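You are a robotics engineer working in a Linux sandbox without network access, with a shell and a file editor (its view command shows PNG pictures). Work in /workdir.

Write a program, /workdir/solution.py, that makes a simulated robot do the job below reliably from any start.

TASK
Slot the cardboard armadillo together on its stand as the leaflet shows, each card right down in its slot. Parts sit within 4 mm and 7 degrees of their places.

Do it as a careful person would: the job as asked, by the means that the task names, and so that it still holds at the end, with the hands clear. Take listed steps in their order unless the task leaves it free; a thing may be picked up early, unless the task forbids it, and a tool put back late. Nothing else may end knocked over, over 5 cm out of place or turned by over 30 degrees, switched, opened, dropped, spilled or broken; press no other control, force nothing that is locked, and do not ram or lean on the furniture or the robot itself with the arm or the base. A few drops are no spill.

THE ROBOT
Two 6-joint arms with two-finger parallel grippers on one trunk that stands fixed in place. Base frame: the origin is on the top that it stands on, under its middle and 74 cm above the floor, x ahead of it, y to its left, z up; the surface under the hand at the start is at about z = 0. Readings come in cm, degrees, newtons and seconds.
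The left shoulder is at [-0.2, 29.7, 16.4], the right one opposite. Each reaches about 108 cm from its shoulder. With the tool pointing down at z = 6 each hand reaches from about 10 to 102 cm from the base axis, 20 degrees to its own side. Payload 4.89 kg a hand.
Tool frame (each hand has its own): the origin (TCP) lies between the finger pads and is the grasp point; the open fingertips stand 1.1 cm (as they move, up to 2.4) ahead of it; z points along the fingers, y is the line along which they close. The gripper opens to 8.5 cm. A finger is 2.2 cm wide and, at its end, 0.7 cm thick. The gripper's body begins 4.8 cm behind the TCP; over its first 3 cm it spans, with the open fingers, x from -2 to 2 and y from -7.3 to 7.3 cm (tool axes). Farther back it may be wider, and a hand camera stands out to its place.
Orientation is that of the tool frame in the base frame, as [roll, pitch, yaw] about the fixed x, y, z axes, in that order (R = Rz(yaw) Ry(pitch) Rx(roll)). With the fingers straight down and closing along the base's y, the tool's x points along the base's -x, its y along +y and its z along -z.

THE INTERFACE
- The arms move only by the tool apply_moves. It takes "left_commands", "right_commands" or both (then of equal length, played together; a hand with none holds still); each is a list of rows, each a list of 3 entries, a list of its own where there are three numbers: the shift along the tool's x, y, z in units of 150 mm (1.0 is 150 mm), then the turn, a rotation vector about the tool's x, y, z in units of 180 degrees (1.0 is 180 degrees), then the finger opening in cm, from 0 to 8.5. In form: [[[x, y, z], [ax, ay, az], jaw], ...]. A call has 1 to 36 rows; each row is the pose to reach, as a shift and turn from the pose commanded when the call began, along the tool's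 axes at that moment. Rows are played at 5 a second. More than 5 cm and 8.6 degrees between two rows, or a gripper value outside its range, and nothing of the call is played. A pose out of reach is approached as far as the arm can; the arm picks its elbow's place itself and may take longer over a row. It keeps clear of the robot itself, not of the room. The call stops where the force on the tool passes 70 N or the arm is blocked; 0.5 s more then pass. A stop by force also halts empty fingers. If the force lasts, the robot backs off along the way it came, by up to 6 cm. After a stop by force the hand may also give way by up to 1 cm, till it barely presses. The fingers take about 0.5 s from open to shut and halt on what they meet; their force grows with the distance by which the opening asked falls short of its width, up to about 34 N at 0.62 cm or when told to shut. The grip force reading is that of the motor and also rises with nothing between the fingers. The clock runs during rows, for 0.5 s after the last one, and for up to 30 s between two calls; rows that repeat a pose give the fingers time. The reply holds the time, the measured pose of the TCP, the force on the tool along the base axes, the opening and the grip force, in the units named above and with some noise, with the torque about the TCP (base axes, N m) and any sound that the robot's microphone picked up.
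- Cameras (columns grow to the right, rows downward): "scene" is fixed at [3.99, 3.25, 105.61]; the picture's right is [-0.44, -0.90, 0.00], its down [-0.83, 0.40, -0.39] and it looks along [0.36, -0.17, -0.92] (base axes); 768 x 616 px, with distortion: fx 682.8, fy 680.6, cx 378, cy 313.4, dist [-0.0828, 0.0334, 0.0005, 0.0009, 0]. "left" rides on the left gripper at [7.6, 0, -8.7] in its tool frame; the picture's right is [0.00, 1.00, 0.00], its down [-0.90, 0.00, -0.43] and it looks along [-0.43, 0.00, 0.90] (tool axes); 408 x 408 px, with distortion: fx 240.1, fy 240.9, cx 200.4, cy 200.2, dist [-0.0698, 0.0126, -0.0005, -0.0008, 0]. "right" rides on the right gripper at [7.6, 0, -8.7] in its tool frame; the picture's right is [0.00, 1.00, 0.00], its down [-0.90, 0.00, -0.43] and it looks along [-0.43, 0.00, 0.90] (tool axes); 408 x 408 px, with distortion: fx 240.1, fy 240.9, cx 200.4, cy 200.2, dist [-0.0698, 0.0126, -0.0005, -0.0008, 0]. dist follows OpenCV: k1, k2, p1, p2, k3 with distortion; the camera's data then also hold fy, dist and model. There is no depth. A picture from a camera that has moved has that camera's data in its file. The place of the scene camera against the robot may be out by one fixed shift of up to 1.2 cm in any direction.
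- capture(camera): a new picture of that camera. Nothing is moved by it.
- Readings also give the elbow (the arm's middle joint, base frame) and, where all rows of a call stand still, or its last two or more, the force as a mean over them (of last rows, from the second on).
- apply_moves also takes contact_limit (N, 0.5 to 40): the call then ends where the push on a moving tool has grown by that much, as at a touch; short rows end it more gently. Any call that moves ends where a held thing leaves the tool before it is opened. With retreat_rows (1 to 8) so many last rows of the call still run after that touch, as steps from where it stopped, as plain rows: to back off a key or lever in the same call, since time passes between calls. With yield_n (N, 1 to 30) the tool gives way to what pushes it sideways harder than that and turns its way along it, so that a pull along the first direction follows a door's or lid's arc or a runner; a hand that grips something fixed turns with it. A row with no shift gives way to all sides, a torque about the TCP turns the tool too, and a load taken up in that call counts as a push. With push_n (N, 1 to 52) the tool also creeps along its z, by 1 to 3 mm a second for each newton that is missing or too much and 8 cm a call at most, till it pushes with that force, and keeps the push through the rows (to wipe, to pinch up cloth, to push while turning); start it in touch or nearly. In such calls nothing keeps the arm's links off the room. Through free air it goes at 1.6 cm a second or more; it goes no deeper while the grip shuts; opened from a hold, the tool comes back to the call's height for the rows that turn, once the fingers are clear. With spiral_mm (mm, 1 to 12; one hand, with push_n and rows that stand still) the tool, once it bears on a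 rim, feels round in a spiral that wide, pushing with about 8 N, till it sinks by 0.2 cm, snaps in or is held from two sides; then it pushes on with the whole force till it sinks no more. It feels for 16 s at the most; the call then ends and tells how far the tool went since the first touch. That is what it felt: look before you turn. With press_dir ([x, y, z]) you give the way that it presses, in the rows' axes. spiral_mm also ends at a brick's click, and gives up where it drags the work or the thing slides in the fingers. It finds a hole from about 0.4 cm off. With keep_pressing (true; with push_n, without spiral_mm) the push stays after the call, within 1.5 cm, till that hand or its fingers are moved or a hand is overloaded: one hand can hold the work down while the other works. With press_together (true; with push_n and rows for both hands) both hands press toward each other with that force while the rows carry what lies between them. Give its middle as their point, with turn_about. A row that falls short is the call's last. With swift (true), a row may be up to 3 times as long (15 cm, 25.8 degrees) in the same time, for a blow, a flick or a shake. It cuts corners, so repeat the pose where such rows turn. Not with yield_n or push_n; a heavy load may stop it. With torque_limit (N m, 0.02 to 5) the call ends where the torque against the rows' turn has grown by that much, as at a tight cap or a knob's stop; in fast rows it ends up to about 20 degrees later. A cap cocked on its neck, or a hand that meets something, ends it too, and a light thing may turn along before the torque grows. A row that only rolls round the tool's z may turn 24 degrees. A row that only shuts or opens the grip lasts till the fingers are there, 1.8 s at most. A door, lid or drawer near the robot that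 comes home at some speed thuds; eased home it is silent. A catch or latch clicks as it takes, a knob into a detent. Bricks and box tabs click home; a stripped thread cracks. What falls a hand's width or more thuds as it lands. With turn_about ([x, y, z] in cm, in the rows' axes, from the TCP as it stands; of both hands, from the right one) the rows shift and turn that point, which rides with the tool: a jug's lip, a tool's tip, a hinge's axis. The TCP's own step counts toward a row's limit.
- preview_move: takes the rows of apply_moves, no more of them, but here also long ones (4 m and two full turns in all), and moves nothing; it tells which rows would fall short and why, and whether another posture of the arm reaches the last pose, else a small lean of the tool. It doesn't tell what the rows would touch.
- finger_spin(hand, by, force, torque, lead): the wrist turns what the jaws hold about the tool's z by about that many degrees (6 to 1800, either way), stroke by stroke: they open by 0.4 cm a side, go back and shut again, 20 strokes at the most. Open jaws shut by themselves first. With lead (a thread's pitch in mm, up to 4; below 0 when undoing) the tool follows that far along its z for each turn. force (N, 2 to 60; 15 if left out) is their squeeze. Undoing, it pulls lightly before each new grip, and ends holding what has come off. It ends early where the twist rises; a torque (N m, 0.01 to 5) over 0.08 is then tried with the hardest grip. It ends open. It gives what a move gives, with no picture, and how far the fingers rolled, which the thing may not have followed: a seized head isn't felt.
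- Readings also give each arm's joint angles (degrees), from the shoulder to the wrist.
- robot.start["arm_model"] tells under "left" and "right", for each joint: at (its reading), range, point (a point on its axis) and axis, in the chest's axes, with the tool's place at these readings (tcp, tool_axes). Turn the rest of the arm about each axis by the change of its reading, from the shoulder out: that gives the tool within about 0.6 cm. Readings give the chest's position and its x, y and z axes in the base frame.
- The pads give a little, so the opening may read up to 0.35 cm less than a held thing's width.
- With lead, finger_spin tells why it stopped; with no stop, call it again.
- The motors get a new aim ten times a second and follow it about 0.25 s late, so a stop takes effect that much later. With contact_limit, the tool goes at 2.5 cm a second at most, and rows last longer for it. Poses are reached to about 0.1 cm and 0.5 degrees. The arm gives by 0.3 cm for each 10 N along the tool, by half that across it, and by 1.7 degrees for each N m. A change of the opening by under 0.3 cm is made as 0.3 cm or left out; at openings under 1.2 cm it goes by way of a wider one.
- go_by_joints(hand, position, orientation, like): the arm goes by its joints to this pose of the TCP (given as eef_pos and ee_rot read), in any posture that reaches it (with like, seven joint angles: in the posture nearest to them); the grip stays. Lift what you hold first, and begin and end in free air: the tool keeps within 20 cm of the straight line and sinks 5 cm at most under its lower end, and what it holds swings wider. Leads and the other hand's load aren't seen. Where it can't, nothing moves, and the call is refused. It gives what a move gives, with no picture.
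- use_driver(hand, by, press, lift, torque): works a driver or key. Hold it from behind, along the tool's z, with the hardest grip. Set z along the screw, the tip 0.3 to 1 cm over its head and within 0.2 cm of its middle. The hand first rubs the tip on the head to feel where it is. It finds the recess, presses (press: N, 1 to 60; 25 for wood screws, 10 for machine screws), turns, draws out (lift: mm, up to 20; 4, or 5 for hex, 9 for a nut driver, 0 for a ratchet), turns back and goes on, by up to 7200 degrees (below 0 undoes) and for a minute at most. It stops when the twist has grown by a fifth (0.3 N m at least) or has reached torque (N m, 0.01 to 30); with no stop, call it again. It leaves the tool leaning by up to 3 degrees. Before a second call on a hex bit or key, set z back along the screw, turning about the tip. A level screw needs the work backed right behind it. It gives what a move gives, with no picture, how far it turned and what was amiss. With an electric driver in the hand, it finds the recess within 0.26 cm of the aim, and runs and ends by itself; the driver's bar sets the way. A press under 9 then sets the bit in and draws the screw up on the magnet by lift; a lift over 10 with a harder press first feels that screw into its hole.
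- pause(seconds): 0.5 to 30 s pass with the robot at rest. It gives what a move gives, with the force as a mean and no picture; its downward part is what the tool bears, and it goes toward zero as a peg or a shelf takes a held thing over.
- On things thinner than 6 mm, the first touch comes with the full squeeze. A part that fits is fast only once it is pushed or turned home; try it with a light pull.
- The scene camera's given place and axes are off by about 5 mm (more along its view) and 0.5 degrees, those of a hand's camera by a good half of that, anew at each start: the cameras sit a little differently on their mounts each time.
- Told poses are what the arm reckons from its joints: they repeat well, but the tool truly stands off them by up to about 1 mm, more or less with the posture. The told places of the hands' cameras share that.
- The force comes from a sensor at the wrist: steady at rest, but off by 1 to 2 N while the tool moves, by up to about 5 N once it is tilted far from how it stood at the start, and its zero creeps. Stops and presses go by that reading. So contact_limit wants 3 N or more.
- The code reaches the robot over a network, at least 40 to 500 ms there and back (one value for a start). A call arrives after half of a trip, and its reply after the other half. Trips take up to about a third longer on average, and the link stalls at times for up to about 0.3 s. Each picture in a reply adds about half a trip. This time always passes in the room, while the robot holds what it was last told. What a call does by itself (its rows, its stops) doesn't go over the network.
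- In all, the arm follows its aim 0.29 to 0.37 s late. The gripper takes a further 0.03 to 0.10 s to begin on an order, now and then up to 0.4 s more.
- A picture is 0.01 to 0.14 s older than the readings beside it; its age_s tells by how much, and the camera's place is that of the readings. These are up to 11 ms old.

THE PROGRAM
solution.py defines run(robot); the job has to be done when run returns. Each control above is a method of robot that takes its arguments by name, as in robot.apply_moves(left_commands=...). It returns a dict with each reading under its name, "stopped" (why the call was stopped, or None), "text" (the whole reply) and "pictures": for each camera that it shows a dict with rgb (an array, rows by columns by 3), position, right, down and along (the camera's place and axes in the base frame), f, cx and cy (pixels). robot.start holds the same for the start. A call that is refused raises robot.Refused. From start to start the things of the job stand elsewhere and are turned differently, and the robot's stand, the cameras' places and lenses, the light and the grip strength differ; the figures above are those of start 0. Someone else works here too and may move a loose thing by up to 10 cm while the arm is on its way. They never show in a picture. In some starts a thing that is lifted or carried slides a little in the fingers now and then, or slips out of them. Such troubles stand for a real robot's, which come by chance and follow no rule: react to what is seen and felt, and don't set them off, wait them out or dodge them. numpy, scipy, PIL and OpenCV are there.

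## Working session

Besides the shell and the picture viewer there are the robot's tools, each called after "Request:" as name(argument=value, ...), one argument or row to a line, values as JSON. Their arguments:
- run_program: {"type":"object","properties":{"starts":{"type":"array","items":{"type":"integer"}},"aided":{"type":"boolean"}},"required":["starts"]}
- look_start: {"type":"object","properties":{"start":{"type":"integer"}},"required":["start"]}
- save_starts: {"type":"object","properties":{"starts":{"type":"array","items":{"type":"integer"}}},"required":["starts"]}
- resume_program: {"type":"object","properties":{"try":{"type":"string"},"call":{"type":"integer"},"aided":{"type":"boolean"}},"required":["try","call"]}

Start 0 reads:
time: 0.0
left_eef_pos: [56.07, 1.61, 33.08]
left_ee_rot: [-179.9, 0.0, 180.0]
left_contact_force: [0.0, 0.0, 0.0]
left_torque: [0.0, 0.0, 0.0]
left_gripper_width: 8.5
left_grasp_force: 0.1
left_joint angles: [26.9, 18.8, 0.0, 70.2, 89.1, 89.9, 26.9]
left_elbow: [17.9, 35.19, 56.61]
right_eef_pos: [51.11, -50.48, 31.24]
right_ee_rot: [-179.9, 0.0, -179.9]
right_contact_force: [0.0, 0.0, 0.0]
right_torque: [0.0, 0.0, 0.0]
right_gripper_width: 8.5
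right_grasp_force: 0.0
right_joint angles: [-27.6, -7.0, 0.0, 101.7, 94.7, 90.1, -27.7]
right_elbow: [1.7, -39.0, 58.6]
chest position: [-0.01, -0.0, 16.4]
chest axes: [[1.0, 0.0004, 0.0], [-0.0004, 1.0, 0.0], [0.0, 0.0, 1.0]]
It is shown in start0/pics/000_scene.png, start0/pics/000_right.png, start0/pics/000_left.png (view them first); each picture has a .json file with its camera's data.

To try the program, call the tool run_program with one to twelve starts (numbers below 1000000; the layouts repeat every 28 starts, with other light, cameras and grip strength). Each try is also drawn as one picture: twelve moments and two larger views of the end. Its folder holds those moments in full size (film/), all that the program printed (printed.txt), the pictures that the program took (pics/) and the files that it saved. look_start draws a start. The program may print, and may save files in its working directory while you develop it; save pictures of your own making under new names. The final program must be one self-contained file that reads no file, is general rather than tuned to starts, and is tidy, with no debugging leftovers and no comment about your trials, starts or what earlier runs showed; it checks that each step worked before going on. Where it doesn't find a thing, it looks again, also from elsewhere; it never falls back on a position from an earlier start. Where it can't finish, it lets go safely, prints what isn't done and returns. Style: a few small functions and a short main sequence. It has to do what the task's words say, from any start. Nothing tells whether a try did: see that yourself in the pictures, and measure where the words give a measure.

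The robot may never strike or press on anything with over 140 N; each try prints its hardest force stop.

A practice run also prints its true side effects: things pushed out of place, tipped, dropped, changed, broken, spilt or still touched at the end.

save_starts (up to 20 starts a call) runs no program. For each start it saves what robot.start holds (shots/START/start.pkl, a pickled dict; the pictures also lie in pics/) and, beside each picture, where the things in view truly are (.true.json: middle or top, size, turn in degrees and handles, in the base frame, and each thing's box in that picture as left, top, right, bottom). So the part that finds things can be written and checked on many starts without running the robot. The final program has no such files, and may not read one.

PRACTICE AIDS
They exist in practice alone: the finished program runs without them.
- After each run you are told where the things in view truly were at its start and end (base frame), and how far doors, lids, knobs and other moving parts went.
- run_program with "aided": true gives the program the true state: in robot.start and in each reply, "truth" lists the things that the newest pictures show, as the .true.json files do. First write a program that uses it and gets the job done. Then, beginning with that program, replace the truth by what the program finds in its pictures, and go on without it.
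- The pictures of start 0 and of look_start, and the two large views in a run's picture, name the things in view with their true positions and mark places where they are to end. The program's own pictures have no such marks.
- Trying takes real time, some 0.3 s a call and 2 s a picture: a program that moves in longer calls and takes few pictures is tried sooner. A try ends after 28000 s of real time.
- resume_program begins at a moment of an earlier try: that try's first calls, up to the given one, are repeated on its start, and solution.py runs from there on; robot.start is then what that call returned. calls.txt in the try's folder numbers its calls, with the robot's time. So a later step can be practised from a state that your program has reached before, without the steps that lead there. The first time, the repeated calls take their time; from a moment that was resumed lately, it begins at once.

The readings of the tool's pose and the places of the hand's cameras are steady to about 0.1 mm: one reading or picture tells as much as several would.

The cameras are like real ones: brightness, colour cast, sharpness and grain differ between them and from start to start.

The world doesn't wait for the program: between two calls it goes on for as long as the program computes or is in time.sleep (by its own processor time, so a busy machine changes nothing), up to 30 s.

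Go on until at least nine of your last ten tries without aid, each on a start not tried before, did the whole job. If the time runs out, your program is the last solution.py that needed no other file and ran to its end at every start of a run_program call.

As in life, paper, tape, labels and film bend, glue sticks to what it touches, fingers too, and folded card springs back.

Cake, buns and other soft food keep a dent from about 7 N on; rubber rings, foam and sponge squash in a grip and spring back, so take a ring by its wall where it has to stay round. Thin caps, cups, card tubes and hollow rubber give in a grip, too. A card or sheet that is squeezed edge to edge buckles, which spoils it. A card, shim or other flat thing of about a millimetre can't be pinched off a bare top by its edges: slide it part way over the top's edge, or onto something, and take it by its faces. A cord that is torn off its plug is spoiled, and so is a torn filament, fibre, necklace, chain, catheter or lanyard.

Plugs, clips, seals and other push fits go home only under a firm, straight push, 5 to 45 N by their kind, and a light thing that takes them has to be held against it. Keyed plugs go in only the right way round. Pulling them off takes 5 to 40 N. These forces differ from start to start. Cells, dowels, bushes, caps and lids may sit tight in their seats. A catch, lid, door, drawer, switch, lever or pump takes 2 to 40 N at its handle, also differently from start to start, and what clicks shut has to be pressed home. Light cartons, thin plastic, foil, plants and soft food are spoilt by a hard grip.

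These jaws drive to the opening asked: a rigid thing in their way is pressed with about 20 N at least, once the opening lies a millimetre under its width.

```bash
cd /workdir; ls -laR . | head -50; cat start0/pics/*.json; nproc; python3 -V; pip list 2>/dev/null
```

```text
.:
total 16
drwxr-xr-x  4 agent agent 4096 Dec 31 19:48 .
drwxr-xr-x 22 root  root  4096 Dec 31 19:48 ..
drwxr-xr-x  2 agent agent 4096 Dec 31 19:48 pics
drwxr-xr-x  3 agent agent 4096 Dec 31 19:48 start0

./pics:
total 8
drwxr-xr-x 2 agent agent 4096 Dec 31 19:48 .
drwxr-xr-x 4 agent agent 4096 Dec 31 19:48 ..

./start0:
total 12
drwxr-xr-x 3 agent agent 4096 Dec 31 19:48 .
drwxr-xr-x 4 agent agent 4096 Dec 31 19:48 ..
drwxr-xr-x 2 agent agent 4096 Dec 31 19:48 pics

./start0/pics:
total 1108
drwxr-xr-x 2 agent agent   4096 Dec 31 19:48 .
drwxr-xr-x 3 agent agent   4096 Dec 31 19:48 ..
-rw-r--r-- 1 agent agent    273 Jan  1  1970 000_left.json
-rw-r--r-- 1 agent agent 243867 Jan  1  1970 000_left.png
-rw-r--r-- 1 agent agent    275 Jan  1  1970 000_right.json
-rw-r--r-- 1 agent agent 208266 Jan  1  1970 000_right.png
-rw-r--r-- 1 agent agent    272 Jan  1  1970 000_scene.json
-rw-r--r-- 1 agent agent 657810 Jan  1  1970 000_scene.png
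{"position": [48.45, 1.62, 41.76], "right": [-0.0008, 1.0, -0.0023], "down": [0.9028, 0.0018, 0.4302], "along": [0.4302, -0.0017, -0.9028], "f": 240.1, "cx": 200.4, "cy": 200.2, "fy": 240.9, "dist": [-0.0698, 0.0126, -0.0005, -0.0008, 0], "model": "radial", "age_s": 0.088}{"position": [43.49, -50.51, 39.95], "right": [-0.0025, 1.0, -0.0029], "down": [0.9026, 0.0035, 0.4303], "along": [0.4303, -0.0016, -0.9026], "f": 240.1, "cx": 200.4, "cy": 200.2, "fy": 240.9, "dist": [-0.0698, 0.0126, -0.0005, -0.0008, 0], "model": "radial", "age_s": 0.095}{"position": [3.99, 3.25, 105.61], "right": [-0.4356, -0.9001, 0.0], "down": [-0.8271, 0.4003, -0.3947], "along": [0.3553, -0.1719, -0.9188], "f": 682.8, "cx": 378.0, "cy": 313.4, "fy": 680.6, "dist": [-0.0828, 0.0334, 0.0005, 0.0009, 0], "model": "radial", "age_s": 0.08}2
Python 3.13.15
```

View /workdir/start0/pics/000_scene.png

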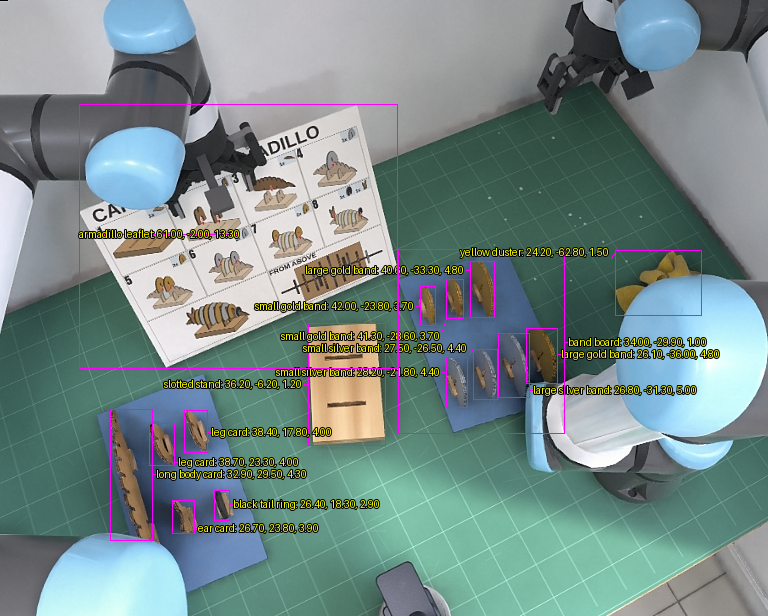

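View /workdir/start0/pics/000_right.png

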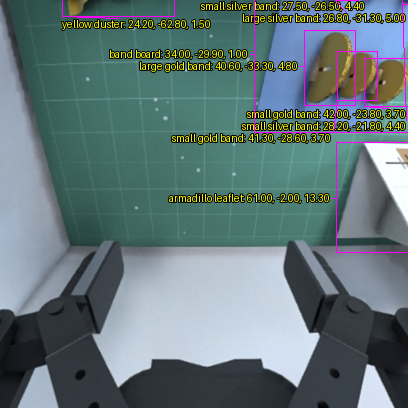

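View /workdir/start0/pics/000_left.png

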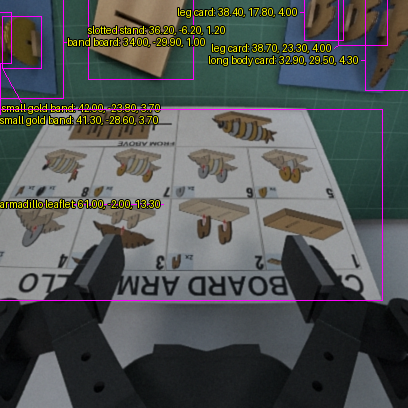

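Request:
save_starts(
  starts=[0,1,2,3,4,5,6,7,8,9,10,11,12,13],
)

```text
shots/0: start.pkl, pics/000_scene.true.json, pics/000_right.true.json, pics/000_left.true.json
shots/1: start.pkl, pics/000_scene.true.json, pics/000_right.true.json, pics/000_left.true.json
shots/2: start.pkl, pics/000_scene.true.json, pics/000_right.true.json, pics/000_left.true.json
shots/3: start.pkl, pics/000_scene.true.json, pics/000_right.true.json, pics/000_left.true.json
shots/4: start.pkl, pics/000_scene.true.json, pics/000_right.true.json, pics/000_left.true.json
shots/5: start.pkl, pics/000_scene.true.json, pics/000_right.true.json, pics/000_left.true.json
shots/6: start.pkl, pics/000_scene.true.json, pics/000_right.true.json, pics/000_left.true.json
shots/7: start.pkl, pics/000_scene.true.json, pics/000_right.true.json, pics/000_left.true.json
shots/8: start.pkl, pics/000_scene.true.json, pics/000_right.true.json, pics/000_left.true.json
shots/9: start.pkl, pics/000_scene.true.json, pics/000_right.true.json, pics/000_left.true.json
shots/10: start.pkl, pics/000_scene.true.json, pics/000_right.true.json, pics/000_left.true.json
shots/11: start.pkl, pics/000_scene.true.json, pics/000_right.true.json, pics/000_left.true.json
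shots/12: start.pkl, pics/000_scene.true.json, pics/000_right.true.json, pics/000_left.true.json
shots/13: start.pkl, pics/000_scene.true.json, pics/000_right.true.json, pics/000_left.true.json
```

Request:
look_start(
  start=1,
)

```text
time: 0.0
left_eef_pos: [55.3, 9.5, 24.45]
left_ee_rot: [-180.0, 0.0, -179.9]
left_contact_force: [0.0, 0.0, 0.0]
left_torque: [0.0, 0.0, 0.0]
left_gripper_width: 8.52
left_grasp_force: 0.1
left_joint angles: [20.3, 12.8, 0.0, 90.8, 103.6, 90.0, 20.3]
left_elbow: [14.59, 38.08, 57.89]
right_eef_pos: [56.84, -36.07, 24.82]
right_ee_rot: [-180.0, 0.0, -179.9]
right_contact_force: [0.0, 0.0, 0.0]
right_torque: [0.0, 0.0, 0.0]
right_gripper_width: 8.52
right_grasp_force: 0.1
right_joint angles: [-8.6, 2.0, 0.0, 102.6, 104.5, 90.0, -8.6]
right_elbow: [7.6, -41.49, 58.88]
chest position: [0.0, -0.01, 16.4]
chest axes: [[1.0, 0.0004, 0.0], [-0.0004, 1.0, 0.0], [0.0, 0.0, 1.0]]
pictures: runs/002_start1/pics/000_scene.png, runs/002_start1/pics/000_right.png, runs/002_start1/pics/000_left.png
```

```bash
cd /workdir; cat shots/0/pics/000_scene.true.json; echo; ls shots/0/pics; python3 -c "
import pickle
d=pickle.load(open('shots/0/start.pkl','rb'))
for k,v in d.items():
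    if k=='pictures':
        for c,p in v.items(): print(c,{a:(b if a!='rgb' else b.shape) for a,b in p.items()})
    else: print(k,':',v)
"; python3 -c "import cv2,scipy,numpy;print(cv2.__version__,scipy.__version__,numpy.__version__)"; python3 -c "import matplotlib"; free -g
```

```text
{"time_s": 0.0, "things": [{"name": "slotted stand", "centre": [36.2, -6.2, 1.2], "size": [19.0, 11.0, 2.4], "yaw": 159.0, "tilt": 0, "foot_top_z": [0.0, 2.4], "box": [308, 323, 385, 445]}, {"name": "leg card", "centre": [38.7, 23.3, 4.0], "size": [0.5, 5.8, 6.8], "yaw": -93.0, "tilt": 0, "foot_top_z": [0.6, 7.4], "box": [149, 423, 174, 465]}, {"name": "leg card", "centre": [38.4, 17.8, 4.0], "size": [0.5, 5.8, 6.8], "yaw": -93.0, "tilt": 0, "foot_top_z": [0.6, 7.4], "box": [184, 410, 207, 452]}, {"name": "small gold band", "centre": [42.0, -23.8, 3.7], "size": [0.5, 6.2, 6.2], "yaw": -98.0, "tilt": 0, "foot_top_z": [0.6, 6.8], "box": [420, 286, 435, 325]}, {"name": "small silver band", "centre": [27.5, -26.5, 4.4], "size": [0.5, 7.8, 7.5], "yaw": -98.0, "tilt": 0, "foot_top_z": [0.6, 8.1], "box": [473, 349, 497, 399]}, {"name": "large gold band", "centre": [40.6, -33.3, 4.8], "size": [0.5, 9.2, 8.3], "yaw": -98.0, "tilt": 0, "foot_top_z": [0.6, 8.9], "box": [470, 261, 494, 317]}, {"name": "large silver band", "centre": [26.8, -31.3, 5.0], "size": [0.5, 10.4, 8.7], "yaw": -98.0, "tilt": 0, "foot_top_z": [0.6, 9.3], "box": [498, 333, 529, 397]}, {"name": "large gold band", "centre": [26.1, -36.0, 4.8], "size": [0.5, 9.2, 8.3], "yaw": -98.0, "tilt": 0, "foot_top_z": [0.6, 8.9], "box": [526, 328, 557, 383]}, {"name": "small silver band", "centre": [28.2, -21.8, 4.4], "size": [0.5, 7.8, 7.5], "yaw": -98.0, "tilt": 0, "foot_top_z": [0.6, 8.1], "box": [446, 357, 467, 407]}, {"name": "small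 gold band", "centre": [41.3, -28.6, 3.7], "size": [0.5, 6.2, 6.2], "yaw": -98.0, "tilt": 0, "foot_top_z": [0.6, 6.8], "box": [446, 279, 463, 318]}, {"name": "ear card", "centre": [26.7, 23.8, 3.9], "size": [0.5, 4.8, 6.6], "yaw": -93.0, "tilt": 0, "foot_top_z": [0.6, 7.2], "box": [172, 500, 194, 533]}, {"name": "black tail ring", "centre": [26.4, 18.3, 2.9], "size": [0.5, 4.4, 4.6], "yaw": -93.0, "tilt": 0, "foot_top_z": [0.6, 5.2], "box": [214, 490, 229, 520]}, {"name": "long body card", "centre": [32.9, 29.5, 4.3], "size": [29.8, 0.5, 7.4], "yaw": 177.0, "tilt": 0, "foot_top_z": [0.6, 8.0], "box": [110, 409, 152, 540]}, {"name": "armadillo leaflet", "centre": [61.0, -2.0, 13.3], "size": [42.0, 19.3, 26.5], "yaw": -90.0, "tilt": 0, "foot_top_z": [0.0, 26.5], "box": [79, 104, 397, 368]}, {"name": "band board", "centre": [34.0, -29.9, 1.0], "size": [20.0, 28.0, 2.0], "yaw": -98.0, "tilt": 0, "foot_top_z": [0.0, 2.0], "box": [398, 249, 564, 433]}, {"name": "yellow duster", "centre": [24.2, -62.8, 1.5], "corners": [[14.4, -58.0, 0.1], [19.2, -72.4, 0.3], [33.6, -69.1, 0.1], [30.9, -54.0, 2.0]], "top_z": 4.6, "own_corners": [[33.6, -69.1, 0.1], [30.9, -54.0, 2.0], [14.4, -58.0, 0.1], [21.9, -73.4, 0.1]], "lies_open": 0.3, "box": [615, 250, 701, 315]}]}
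000_left.json
000_left.png
000_left.true.json
000_right.json
000_right.png
000_right.true.json
000_scene.json
000_scene.png
000_scene.true.json
stopped : None
text : time: 0.0
left_eef_pos: [56.07, 1.61, 33.08]
left_ee_rot: [-179.9, 0.0, 180.0]
left_contact_force: [0.0, 0.0, 0.0]
left_torque: [0.0, 0.0, 0.0]
left_gripper_width: 8.5
left_grasp_force: 0.1
left_joint angles: [26.9, 18.8, 0.0, 70.2, 89.1, 89.9, 26.9]
left_elbow: [17.9, 35.19, 56.61]
right_eef_pos: [51.11, -50.48, 31.24]
right_ee_rot: [-179.9, 0.0, -179.9]
right_contact_force: [0.0, 0.0, 0.0]
right_torque: [0.0, 0.0, 0.0]
right_gripper_width: 8.5
right_grasp_force: 0.0
right_joint angles: [-27.6, -7.0, 0.0, 101.7, 94.7, 90.1, -27.7]
right_elbow: [1.7, -39.0, 58.6]
chest position: [-0.01, -0.0, 16.4]
chest axes: [[1.0, 0.0004, 0.0], [-0.0004, 1.0, 0.0], [0.0, 0.0, 1.0]]
time : 0.0
left_eef_pos : [56.07, 1.61, 33.08]
left_ee_rot : [-179.9, 0.0, 180.0]
left_contact_force : [0.0, 0.0, 0.0]
left_torque : [0.0, 0.0, 0.0]
left_gripper_width : 8.5
left_grasp_force : 0.1
left_joint angles : [26.9, 18.8, 0.0, 70.2, 89.1, 89.9, 26.9]
left_elbow : [17.9, 35.19, 56.61]
right_eef_pos : [51.11, -50.48, 31.24]
right_ee_rot : [-179.9, 0.0, -179.9]
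right_contact_force : [0.0, 0.0, 0.0]
right_torque : [0.0, 0.0, 0.0]
right_gripper_width : 8.5
right_grasp_force : 0.0
right_joint angles : [-27.6, -7.0, 0.0, 101.7, 94.7, 90.1, -27.7]
right_elbow : [1.7, -39.0, 58.6]
chest position : [-0.01, -0.0, 16.4]
chest axes : [[1.0, 0.0004, 0.0], [-0.0004, 1.0, 0.0], [0.0, 0.0, 1.0]]
scene {'position': array([  3.99,   3.25, 105.61]), 'right': array([-0.4356, -0.9001,  0.    ]), 'down': array([-0.8271,  0.4003, -0.3947]), 'along': array([ 0.3553, -0.1719, -0.9188]), 'f': 682.8, 'cx': 378.0, 'cy': 313.4, 'fy': 680.6, 'dist': array([-0.0828,  0.0334,  0.0005,  0.0009,  0.    ]), 'model': 'radial', 'age_s': 0.08, 'rgb': (616, 768, 3)}
right {'position': array([ 43.49, -50.51,  39.95]), 'right': array([-0.0025,  1.    , -0.0029]), 'down': array([0.9026, 0.0035, 0.4303]), 'along': array([ 0.4303, -0.0016, -0.9026]), 'f': 240.1, 'cx': 200.4, 'cy': 200.2, 'fy': 240.9, 'dist': array([-0.0698,  0.0126, -0.0005, -0.0008,  0.    ]), 'model': 'radial', 'age_s': 0.095, 'rgb': (408, 408, 3)}
left {'position': array([48.45,  1.62, 41.76]), 'right': array([-8.0e-04,  1.0e+00, -2.3e-03]), 'down': array([0.9028, 0.0018, 0.4302]), 'along': array([ 0.4302, -0.0017, -0.9028]), 'f': 240.1, 'cx': 200.4, 'cy': 200.2, 'fy': 240.9, 'dist': array([-0.0698,  0.0126, -0.0005, -0.0008,  0.    ]), 'model': 'radial', 'age_s': 0.088, 'rgb': (408, 408, 3)}
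arm_model : {'left': {'at': [26.86, 18.83, 0.0, 70.22, 89.1, 89.95, 26.88], 'range': [[-170.0, 170.0], [-95.0, 112.0], [0.0, 0.0], [2.0, 164.0], [-66.0, 273.0], [-170.0, 170.0], [-175.0, 175.0]], 'point': [[6.0, 42.0, 0.0], [-0.23, 29.69, 0.0], [-0.23, 29.69, 0.0], [17.92, 35.18, 40.23], [52.89, 17.47, 40.88], [47.15, 6.14, 40.88], [56.07, 1.61, 30.89]], 'axis': [[0.0, 0.0, -1.0], [0.4518, 0.8921, 0.0], [0.0, 0.0, 0.0], [0.4518, 0.8921, 0.0], [-0.4518, -0.8921, 0.0], [0.8921, -0.4518, 0.0008], [-0.0003, 0.0012, 1.0]], 'slides': [False, False, False, False, False, False, False], 'tcp': [56.08, 1.59, 16.68], 'tool_axes': [[-1.0, -0.0004, -0.0003], [-0.0004, 1.0, -0.0012], [0.0003, -0.0012, -1.0]]}, 'right': {'at': [-27.61, -7.04, 0.0, 101.65, 94.71, 90.08, -27.73], 'range': [[-170.0, 170.0], [-95.0, 112.0], [0.0, 0.0], [2.0, 164.0], [-66.0, 273.0], [-170.0, 170.0], [-175.0, 175.0]], 'point': [[6.0, -42.0, 0.0], [12.4, -29.77, 0.0], [12.4, -29.77, 0.0], [1.71, -38.97, 42.18], [36.33, -57.08, 39.03], [42.22, -45.82, 39.03], [51.09, -50.48, 29.05]], 'axis': [[0.0, 0.0, 1.0], [0.4635, 0.8861, 0.0], [0.0, 0.0, 0.0], [0.4635, 0.8861, 0.0], [-0.4635, -0.8861, 0.0], [-0.8861, 0.4635, -0.0017], [0.0008, -0.002, -1.0]], 'slides': [False, False, False, False, False, False, False], 'tcp': [51.1, -50.51, 14.84], 'tool_axes': [[-1.0, -0.0021, -0.0008], [-0.0021, 1.0, -0.002], [0.0008, -0.002, -1.0]]}}
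4.12.0 1.16.1 2.3.5
               total        used        free      shared  buff/cache   available
Mem:               3           0           3           0           0           3
Swap:              0           0           0Traceback (most recent call last):
  File "<string>", line 1, in <module>
    import matplotlib
ModuleNotFoundError: No module named 'matplotlib'
```

View /workdir/runs/002_start1/pics/000_scene.png

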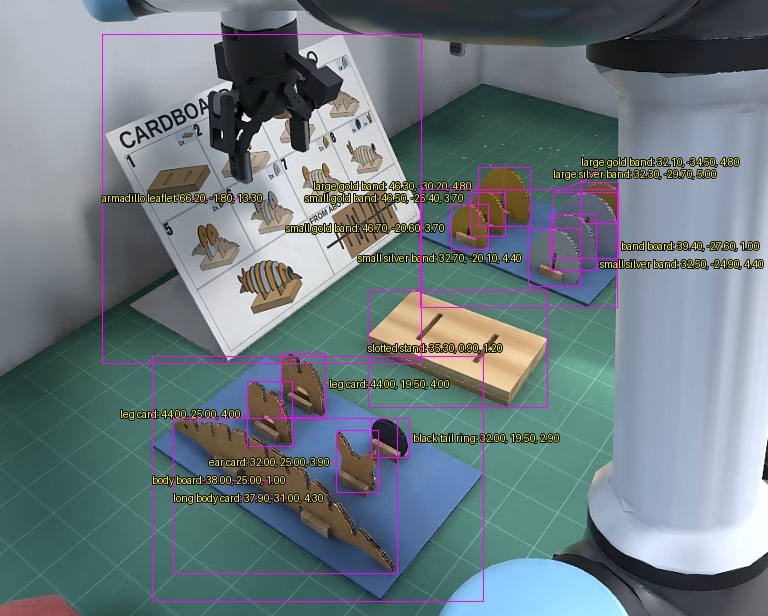

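View /workdir/shots/0/pics/000_scene.png

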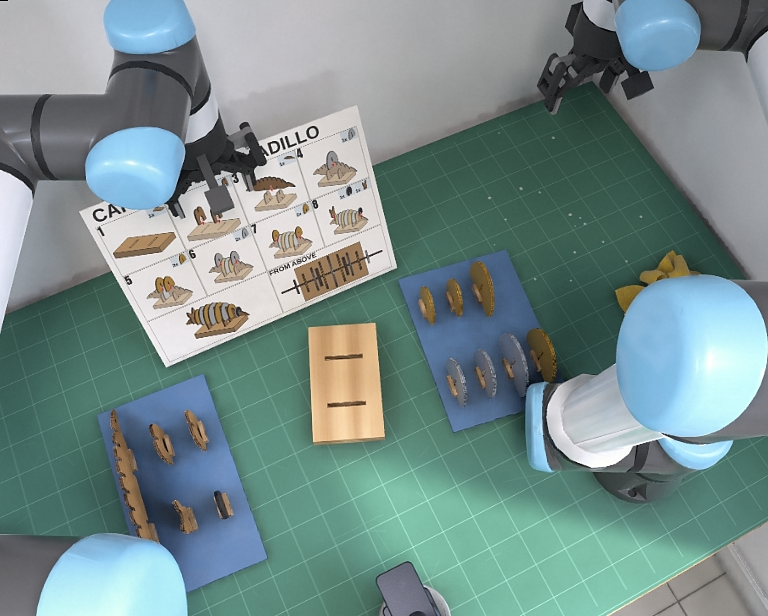

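Request:
save_starts(
  starts=[14,15,16,17,18,19,20,21,22,23,24,25,26,27],
)

```text
shots/14: start.pkl, pics/000_scene.true.json, pics/000_right.true.json, pics/000_left.true.json
shots/15: start.pkl, pics/000_scene.true.json, pics/000_right.true.json, pics/000_left.true.json
shots/16: start.pkl, pics/000_scene.true.json, pics/000_right.true.json, pics/000_left.true.json
shots/17: start.pkl, pics/000_scene.true.json, pics/000_right.true.json, pics/000_left.true.json
shots/18: start.pkl, pics/000_scene.true.json, pics/000_right.true.json, pics/000_left.true.json
shots/19: start.pkl, pics/000_scene.true.json, pics/000_right.true.json, pics/000_left.true.json
shots/20: start.pkl, pics/000_scene.true.json, pics/000_right.true.json, pics/000_left.true.json
shots/21: start.pkl, pics/000_scene.true.json, pics/000_right.true.json, pics/000_left.true.json
shots/22: start.pkl, pics/000_scene.true.json, pics/000_right.true.json, pics/000_left.true.json
shots/23: start.pkl, pics/000_scene.true.json, pics/000_right.true.json, pics/000_left.true.json
shots/24: start.pkl, pics/000_scene.true.json, pics/000_right.true.json, pics/000_left.true.json
shots/25: start.pkl, pics/000_scene.true.json, pics/000_right.true.json, pics/000_left.true.json
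shots/26: start.pkl, pics/000_scene.true.json, pics/000_right.true.json, pics/000_left.true.json
shots/27: start.pkl, pics/000_scene.true.json, pics/000_right.true.json, pics/000_left.true.json
```

```bash
cd /workdir; mkdir -p dev view; cat > dev/mont.py <<'E'
import cv2,sys,numpy as np
def mont(ims,cols,size=None):
    if size: ims=[cv2.resize(i,size,interpolation=cv2.INTER_AREA if i.shape[1]>size[0] else cv2.INTER_CUBIC) for i in ims]
    h=max(i.shape[0] for i in ims);w=max(i.shape[1] for i in ims)
    rows=(len(ims)+cols-1)//cols
    o=np.zeros((rows*h,cols*w,3),np.uint8)
    for k,i in enumerate(ims): o[k//cols*h:k//cols*h+i.shape[0],k%cols*w:k%cols*w+i.shape[1]]=i
    return o
if __name__=='__main__':
    out,cols,w=sys.argv[1],int(sys.argv[2]),int(sys.argv[3])
    ims=[]
    for f in sys.argv[4:]:
        i=cv2.imread(f); i=cv2.resize(i,(w,int(w*i.shape[0]/i.shape[1])),interpolation=cv2.INTER_AREA if w<i.shape[1] else cv2.INTER_CUBIC)
        cv2.putText(i,f[-28:],(3,14),0,0.45,(0,0,255),1); ims.append(i)
    cv2.imwrite(out,mont(ims,cols))
E
python3 dev/mont.py view/a.png 3 600 $(for i in 2 3 4 5 6 7; do echo shots/$i/pics/000_scene.png; done)
python3 dev/mont.py view/b.png 3 600 $(for i in 8 9 10 11 12 13; do echo shots/$i/pics/000_scene.png; done)
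python3 - <<'E'
import json,pickle
for s in range(28):
    d=pickle.load(open(f'shots/{s}/start.pkl','rb'))
    print(s,d['left_eef_pos'],d['right_eef_pos'],d['pictures']['scene']['position'],d['pictures']['scene']['f'],d['pictures']['left']['f'],d['pictures']['left']['rgb'].shape,d['chest position'])
    th={}
    for c in ['scene','left','right']:
        for t in json.load(open(f'shots/{s}/pics/000_{c}.true.json'))['things']:
            th[(t['name'],tuple(t['centre']))]=t
    if s<8:
      for k,t in sorted(th.items()):
        print('    ',t['name'],t['centre'],t.get('size'),t.get('yaw'))
E
```

```text
0 [56.07, 1.61, 33.08] [51.11, -50.48, 31.24] [  3.99   3.25 105.61] 682.8 240.1 (408, 408, 3) [-0.01, -0.0, 16.4]
     armadillo leaflet [61.0, -2.0, 13.3] [42.0, 19.3, 26.5] -90.0
     band board [34.0, -29.9, 1.0] [20.0, 28.0, 2.0] -98.0
     black tail ring [26.4, 18.3, 2.9] [0.5, 4.4, 4.6] -93.0
     ear card [26.7, 23.8, 3.9] [0.5, 4.8, 6.6] -93.0
     large gold band [26.1, -36.0, 4.8] [0.5, 9.2, 8.3] -98.0
     large gold band [40.6, -33.3, 4.8] [0.5, 9.2, 8.3] -98.0
     large silver band [26.8, -31.3, 5.0] [0.5, 10.4, 8.7] -98.0
     leg card [38.4, 17.8, 4.0] [0.5, 5.8, 6.8] -93.0
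     leg card [38.7, 23.3, 4.0] [0.5, 5.8, 6.8] -93.0
     long body card [32.9, 29.5, 4.3] [29.8, 0.5, 7.4] 177.0
     slotted stand [36.2, -6.2, 1.2] [19.0, 11.0, 2.4] 159.0
     small gold band [41.3, -28.6, 3.7] [0.5, 6.2, 6.2] -98.0
     small gold band [42.0, -23.8, 3.7] [0.5, 6.2, 6.2] -98.0
     small silver band [27.5, -26.5, 4.4] [0.5, 7.8, 7.5] -98.0
     small silver band [28.2, -21.8, 4.4] [0.5, 7.8, 7.5] -98.0
     yellow duster [24.2, -62.8, 1.5] None None
1 [55.3, 9.5, 24.45] [56.84, -36.07, 24.82] [-0.15 63.93 62.48] 758.2 240.1 (408, 408, 3) [0.0, -0.01, 16.4]
     armadillo leaflet [66.2, -1.8, 13.3] [42.0, 19.3, 26.5] -90.0
     band board [39.4, -27.6, 1.0] [20.0, 28.0, 2.0] -92.0
     black tail ring [32.0, 19.5, 2.9] [0.5, 4.4, 4.6] -90.0
     body board [38.0, 25.0, 1.0] [18.0, 31.0, 2.0] -90.0
     ear card [32.0, 25.0, 3.9] [0.5, 4.8, 6.6] -90.0
     large gold band [32.1, -34.5, 4.8] [0.5, 9.2, 8.3] -92.0
     large gold band [46.3, -30.2, 4.8] [0.5, 9.2, 8.3] -92.0
     large silver band [32.3, -29.7, 5.0] [0.5, 10.4, 8.7] -92.0
     leg card [44.0, 19.5, 4.0] [0.5, 5.8, 6.8] -90.0
     leg card [44.0, 25.0, 4.0] [0.5, 5.8, 6.8] -90.0
     long body card [37.9, 31.0, 4.3] [29.8, 0.5, 7.4] -180.0
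     slotted stand [35.3, 0.9, 1.2] [19.0, 11.0, 2.4] 4.0
     small gold band [46.5, -25.4, 3.7] [0.5, 6.2, 6.2] -92.0
     small gold band [46.7, -20.6, 3.7] [0.5, 6.2, 6.2] -92.0
     small silver band [32.5, -24.9, 4.4] [0.5, 7.8, 7.5] -92.0
     small silver band [32.7, -20.1, 4.4] [0.5, 7.8, 7.5] -92.0
2 [55.65, 7.02, 28.84] [49.22, -39.01, 31.05] [ 4.54 60.64 58.02] 679.5 240.1 (408, 408, 3) [0.0, 0.02, 16.4]
     armadillo leaflet [66.0, -7.0, 13.3] [42.0, 19.3, 26.5] -90.0
     band board [37.0, -35.1, 1.0] [20.0, 28.0, 2.0] -91.0
     black tail ring [31.6, 13.0, 2.9] [0.5, 4.4, 4.6] -94.0
     body board [38.0, 18.1, 1.0] [18.0, 31.0, 2.0] -94.0
     ear card [32.0, 18.5, 3.9] [0.5, 4.8, 6.6] -94.0
     large gold band [29.9, -42.2, 4.8] [0.5, 9.2, 8.3] -91.0
     large gold band [44.0, -37.6, 4.8] [0.5, 9.2, 8.3] -91.0
     large silver band [30.0, -37.4, 5.0] [0.5, 10.4, 8.7] -91.0
     leg card [43.6, 12.2, 4.0] [0.5, 5.8, 6.8] -94.0
     leg card [43.9, 17.7, 4.0] [0.5, 5.8, 6.8] -94.0
     long body card [38.3, 24.1, 4.3] [29.8, 0.5, 7.4] 176.0
     slotted stand [35.4, -4.9, 1.2] [19.0, 11.0, 2.4] -53.0
     small gold band [44.1, -32.8, 3.7] [0.5, 6.2, 6.2] -91.0
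     small gold band [44.2, -28.0, 3.7] [0.5, 6.2, 6.2] -91.0
     small silver band [30.1, -32.6, 4.4] [0.5, 7.8, 7.5] -91.0
     small silver band [30.2, -27.8, 4.4] [0.5, 7.8, 7.5] -91.0
3 [47.5, -0.64, 26.77] [30.81, -77.77, 29.04] [-0.41 91.94 54.59] 766.9 240.1 (408, 408, 3) [-0.0, -0.0, 16.38]
     armadillo leaflet [66.0, -12.0, 13.3] [42.0, 19.3, 26.5] -90.0
     black tail ring [32.0, 6.0, 2.9] [0.5, 4.4, 4.6] -89.0
     body board [38.0, 11.6, 1.0] [18.0, 31.0, 2.0] -89.0
     ear card [32.0, 11.5, 3.9] [0.5, 4.8, 6.6] -89.0
     large gold band [32.9, -46.2, 4.8] [0.5, 9.2, 8.3] -91.0
     large gold band [47.0, -41.7, 4.8] [0.5, 9.2, 8.3] -91.0
     large silver band [33.0, -41.4, 5.0] [0.5, 10.4, 8.7] -91.0
     leg card [44.0, 6.1, 4.0] [0.5, 5.8, 6.8] -89.0
     leg card [44.0, 11.6, 4.0] [0.5, 5.8, 6.8] -89.0
     long body card [37.8, 17.6, 4.3] [29.8, 0.5, 7.4] -179.0
     slotted stand [35.7, -17.6, 1.2] [19.0, 11.0, 2.4] -160.0
     small gold band [47.1, -36.9, 3.7] [0.5, 6.2, 6.2] -91.0
     small gold band [47.2, -32.1, 3.7] [0.5, 6.2, 6.2] -91.0
     small silver band [33.1, -36.6, 4.4] [0.5, 7.8, 7.5] -91.0
     small silver band [33.2, -31.8, 4.4] [0.5, 7.8, 7.5] -91.0
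     yellow duster [29.2, -72.8, 1.5] None None
4 [47.38, -2.56, 28.17] [52.29, -49.86, 29.45] [-5.92 69.21 48.05] 724.6 240.1 (408, 408, 3) [0.01, -0.0, 16.4]
     armadillo leaflet [56.4, -8.3, 13.3] [42.0, 19.3, 26.5] -89.0
     band board [29.2, -33.7, 1.0] [20.0, 28.0, 2.0] -81.0
     black tail ring [22.0, 14.5, 2.9] [0.5, 4.4, 4.6] -90.0
     body board [28.0, 20.0, 1.0] [18.0, 31.0, 2.0] -90.0
     ear card [22.0, 20.0, 3.9] [0.5, 4.8, 6.6] -90.0
     large gold band [36.5, -35.0, 4.8] [0.5, 9.2, 8.3] -81.0
     large silver band [22.7, -37.1, 5.0] [0.5, 10.4, 8.7] -81.0
     leg card [34.0, 14.5, 4.0] [0.5, 5.8, 6.8] -90.0
     leg card [34.0, 20.0, 4.0] [0.5, 5.8, 6.8] -90.0
     long body card [27.9, 26.0, 4.3] [29.8, 0.5, 7.4] -180.0
     slotted stand [29.6, -2.1, 1.2] [19.0, 11.0, 2.4] 96.0
     small gold band [35.0, -25.5, 3.7] [0.5, 6.2, 6.2] -81.0
     small gold band [35.7, -30.2, 3.7] [0.5, 6.2, 6.2] -81.0
     small silver band [21.2, -27.6, 4.4] [0.5, 7.8, 7.5] -81.0
5 [53.42, 17.29, 32.08] [66.35, -33.33, 28.39] [ 11.84  27.89 100.95] 522.7 240.1 (408, 408, 3) [0.0, 0.01, 16.39]
     armadillo leaflet [66.0, 3.8, 13.3] [42.0, 19.3, 26.5] -89.0
     band board [39.7, -25.5, 1.0] [20.0, 28.0, 2.0] -96.0
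     black tail ring [32.0, 24.0, 2.9] [0.5, 4.4, 4.6] -89.0
     body board [37.9, 29.6, 1.0] [18.0, 31.0, 2.0] -89.0
     ear card [31.9, 29.5, 3.9] [0.5, 4.8, 6.6] -89.0
     large gold band [32.1, -32.0, 4.8] [0.5, 9.2, 8.3] -96.0
     large gold band [46.5, -28.6, 4.8] [0.5, 9.2, 8.3] -96.0
     large silver band [32.5, -27.3, 5.0] [0.5, 10.4, 8.7] -96.0
     leg card [43.9, 29.7, 4.0] [0.5, 5.8, 6.8] -89.0
     leg card [44.0, 24.2, 4.0] [0.5, 5.8, 6.8] -89.0
     long body card [37.7, 35.6, 4.3] [29.8, 0.5, 7.4] -179.0
     slotted stand [41.9, -0.7, 1.2] [19.0, 11.0, 2.4] -33.0
     small gold band [46.9, -23.8, 3.7] [0.5, 6.2, 6.2] -96.0
     small gold band [47.4, -19.1, 3.7] [0.5, 6.2, 6.2] -96.0
     small silver band [33.0, -22.5, 4.4] [0.5, 7.8, 7.5] -96.0
     small silver band [33.5, -17.7, 4.4] [0.5, 7.8, 7.5] -96.0
6 [56.11, 0.85, 33.58] [45.15, -39.65, 34.76] [ -0.92 -16.8   96.92] 679.0 240.1 (408, 408, 3) [-0.02, 0.0, 16.4]
     armadillo leaflet [60.9, -2.7, 13.3] [42.0, 19.3, 26.5] -88.0
     band board [33.6, -33.0, 1.0] [20.0, 28.0, 2.0] -92.0
     black tail ring [27.0, 14.5, 2.9] [0.5, 4.4, 4.6] -90.0
     body board [33.0, 20.0, 1.0] [18.0, 31.0, 2.0] -90.0
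     ear card [27.0, 20.0, 3.9] [0.5, 4.8, 6.6] -90.0
     large gold band [26.4, -39.9, 4.8] [0.5, 9.2, 8.3] -92.0
     large gold band [40.5, -35.6, 4.8] [0.5, 9.2, 8.3] -92.0
     large silver band [26.5, -35.1, 5.0] [0.5, 10.4, 8.7] -92.0
     leg card [39.0, 14.5, 4.0] [0.5, 5.8, 6.8] -90.0
     leg card [39.0, 20.0, 4.0] [0.5, 5.8, 6.8] -90.0
     long body card [32.9, 26.0, 4.3] [29.8, 0.5, 7.4] -180.0
     slotted stand [29.6, -6.1, 1.2] [19.0, 11.0, 2.4] -59.0
     small gold band [40.7, -30.8, 3.7] [0.5, 6.2, 6.2] -92.0
     small gold band [40.9, -26.0, 3.7] [0.5, 6.2, 6.2] -92.0
     small silver band [26.7, -30.3, 4.4] [0.5, 7.8, 7.5] -92.0
     small silver band [26.9, -25.5, 4.4] [0.5, 7.8, 7.5] -92.0
7 [54.8, 12.25, 26.79] [46.46, -39.11, 31.04] [-67.19 211.08 150.51] 766.9 240.1 (408, 408, 3) [-0.0, -0.01, 16.4]
     armadillo leaflet [60.2, 2.3, 13.3] [42.0, 19.3, 26.5] -91.0
     band board [32.9, -30.9, 1.0] [20.0, 28.0, 2.0] -95.0
     black tail ring [26.6, 18.3, 2.9] [0.5, 4.4, 4.6] -92.0
     body board [32.7, 23.6, 1.0] [18.0, 31.0, 2.0] -92.0
     ear card [26.7, 23.8, 3.9] [0.5, 4.8, 6.6] -92.0
     large gold band [25.3, -37.4, 4.8] [0.5, 9.2, 8.3] -95.0
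     large gold band [39.7, -33.9, 4.8] [0.5, 9.2, 8.3] -95.0
     large silver band [25.7, -32.6, 5.0] [0.5, 10.4, 8.7] -95.0
     leg card [38.5, 17.9, 4.0] [0.5, 5.8, 6.8] -92.0
     leg card [38.7, 23.4, 4.0] [0.5, 5.8, 6.8] -92.0
     long body card [32.8, 29.6, 4.3] [29.8, 0.5, 7.4] 178.0
     slotted stand [35.9, 2.1, 1.2] [19.0, 11.0, 2.4] -174.0
     small gold band [40.1, -29.1, 3.7] [0.5, 6.2, 6.2] -95.0
     small gold band [40.5, -24.3, 3.7] [0.5, 6.2, 6.2] -95.0
     small silver band [26.1, -27.8, 4.4] [0.5, 7.8, 7.5] -95.0
     small silver band [26.6, -23.1, 4.4] [0.5, 7.8, 7.5] -95.0
8 [64.31, 7.5, 24.64] [45.52, -42.71, 32.31] [16.73 61.26 59.16] 762.1 240.1 (408, 408, 3) [-0.01, -0.01, 16.41]
9 [46.5, 9.26, 35.14] [54.96, -36.35, 30.6] [-0.15 71.05 61.88] 643.7 240.1 (408, 408, 3) [0.0, -0.01, 16.4]
10 [47.09, -5.37, 27.19] [52.07, -57.07, 30.5] [19.72 57.44 64.81] 766.9 240.1 (408, 408, 3) [0.01, 0.0, 16.4]
11 [56.1, 0.07, 34.58] [31.64, -76.6, 32.57] [  4.67  -0.25 108.12] 567.4 240.1 (408, 408, 3) [0.0, 0.0, 16.4]
12 [55.87, 4.95, 27.56] [58.94, -41.47, 33.37] [ 9.09 76.02 54.79] 651.2 240.1 (408, 408, 3) [0.01, 0.0, 16.42]
13 [55.91, 4.77, 33.81] [46.28, -40.54, 27.84] [13.7  63.3  67.05] 667.3 240.1 (408, 408, 3) [0.02, -0.02, 16.41]
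14 [59.38, 11.81, 28.75] [59.03, -50.48, 24.76] [  2.87   5.91 106.87] 665.6 240.1 (408, 408, 3) [0.0, 0.0, 16.39]
15 [38.38, -5.87, 34.3] [17.0, -80.96, 31.52] [-9.21 20.09 96.2 ] 676.1 240.1 (408, 408, 3) [0.0, 0.01, 16.4]
16 [55.84, 5.48, 33.17] [51.31, -28.2, 27.21] [-6.23  2.87 97.78] 618.8 240.1 (408, 408, 3) [0.01, -0.0, 16.39]
17 [55.84, 5.63, 32.4] [49.5, -49.43, 27.52] [-55.36 151.49 132.41] 766.9 240.1 (408, 408, 3) [-0.02, 0.01, 16.4]
18 [55.57, 7.46, 30.76] [54.22, -45.82, 32.61] [ -3.5  -72.16  72.1 ] 766.9 240.1 (408, 408, 3) [-0.02, -0.0, 16.41]
19 [47.44, 1.81, 28.08] [54.19, -40.41, 31.1] [  1.94   0.34 104.85] 676.5 240.1 (408, 408, 3) [-0.01, -0.01, 16.41]
20 [55.07, 10.67, 32.28] [56.76, -38.93, 31.23] [ -0.59   3.86 105.3 ] 706.0 240.1 (408, 408, 3) [-0.01, -0.01, 16.41]
21 [56.04, 1.56, 25.12] [41.04, -44.29, 32.91] [  6.32 -18.13 100.26] 685.8 240.1 (408, 408, 3) [0.0, 0.01, 16.39]
22 [55.32, 9.29, 25.49] [51.78, -37.88, 27.64] [ 14.49  -2.9  103.94] 685.1 240.1 (408, 408, 3) [-0.0, -0.0, 16.41]
23 [55.48, 8.39, 31.59] [57.78, -39.38, 34.33] [  7.19   1.4  106.66] 677.4 240.1 (408, 408, 3) [-0.02, -0.0, 16.39]
24 [56.13, 1.26, 25.17] [55.04, -46.88, 25.42] [ 4.34 69.07 55.28] 766.9 240.1 (408, 408, 3) [-0.01, 0.02, 16.4]
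25 [38.7, -2.94, 33.75] [46.96, -41.59, 35.29] [ -0.9   -7.62 104.5 ] 747.3 240.1 (408, 408, 3) [-0.01, -0.01, 16.42]
26 [55.3, 9.42, 32.33] [57.85, -52.61, 32.53] [  6.26   8.9  110.05] 580.7 240.1 (408, 408, 3) [-0.01, 0.02, 16.41]
27 [56.09, 1.57, 34.02] [58.48, -47.78, 30.93] [ 12.11  -3.16 106.03] 680.6 240.1 (408, 408, 3) [0.01, 0.04, 16.43]
```

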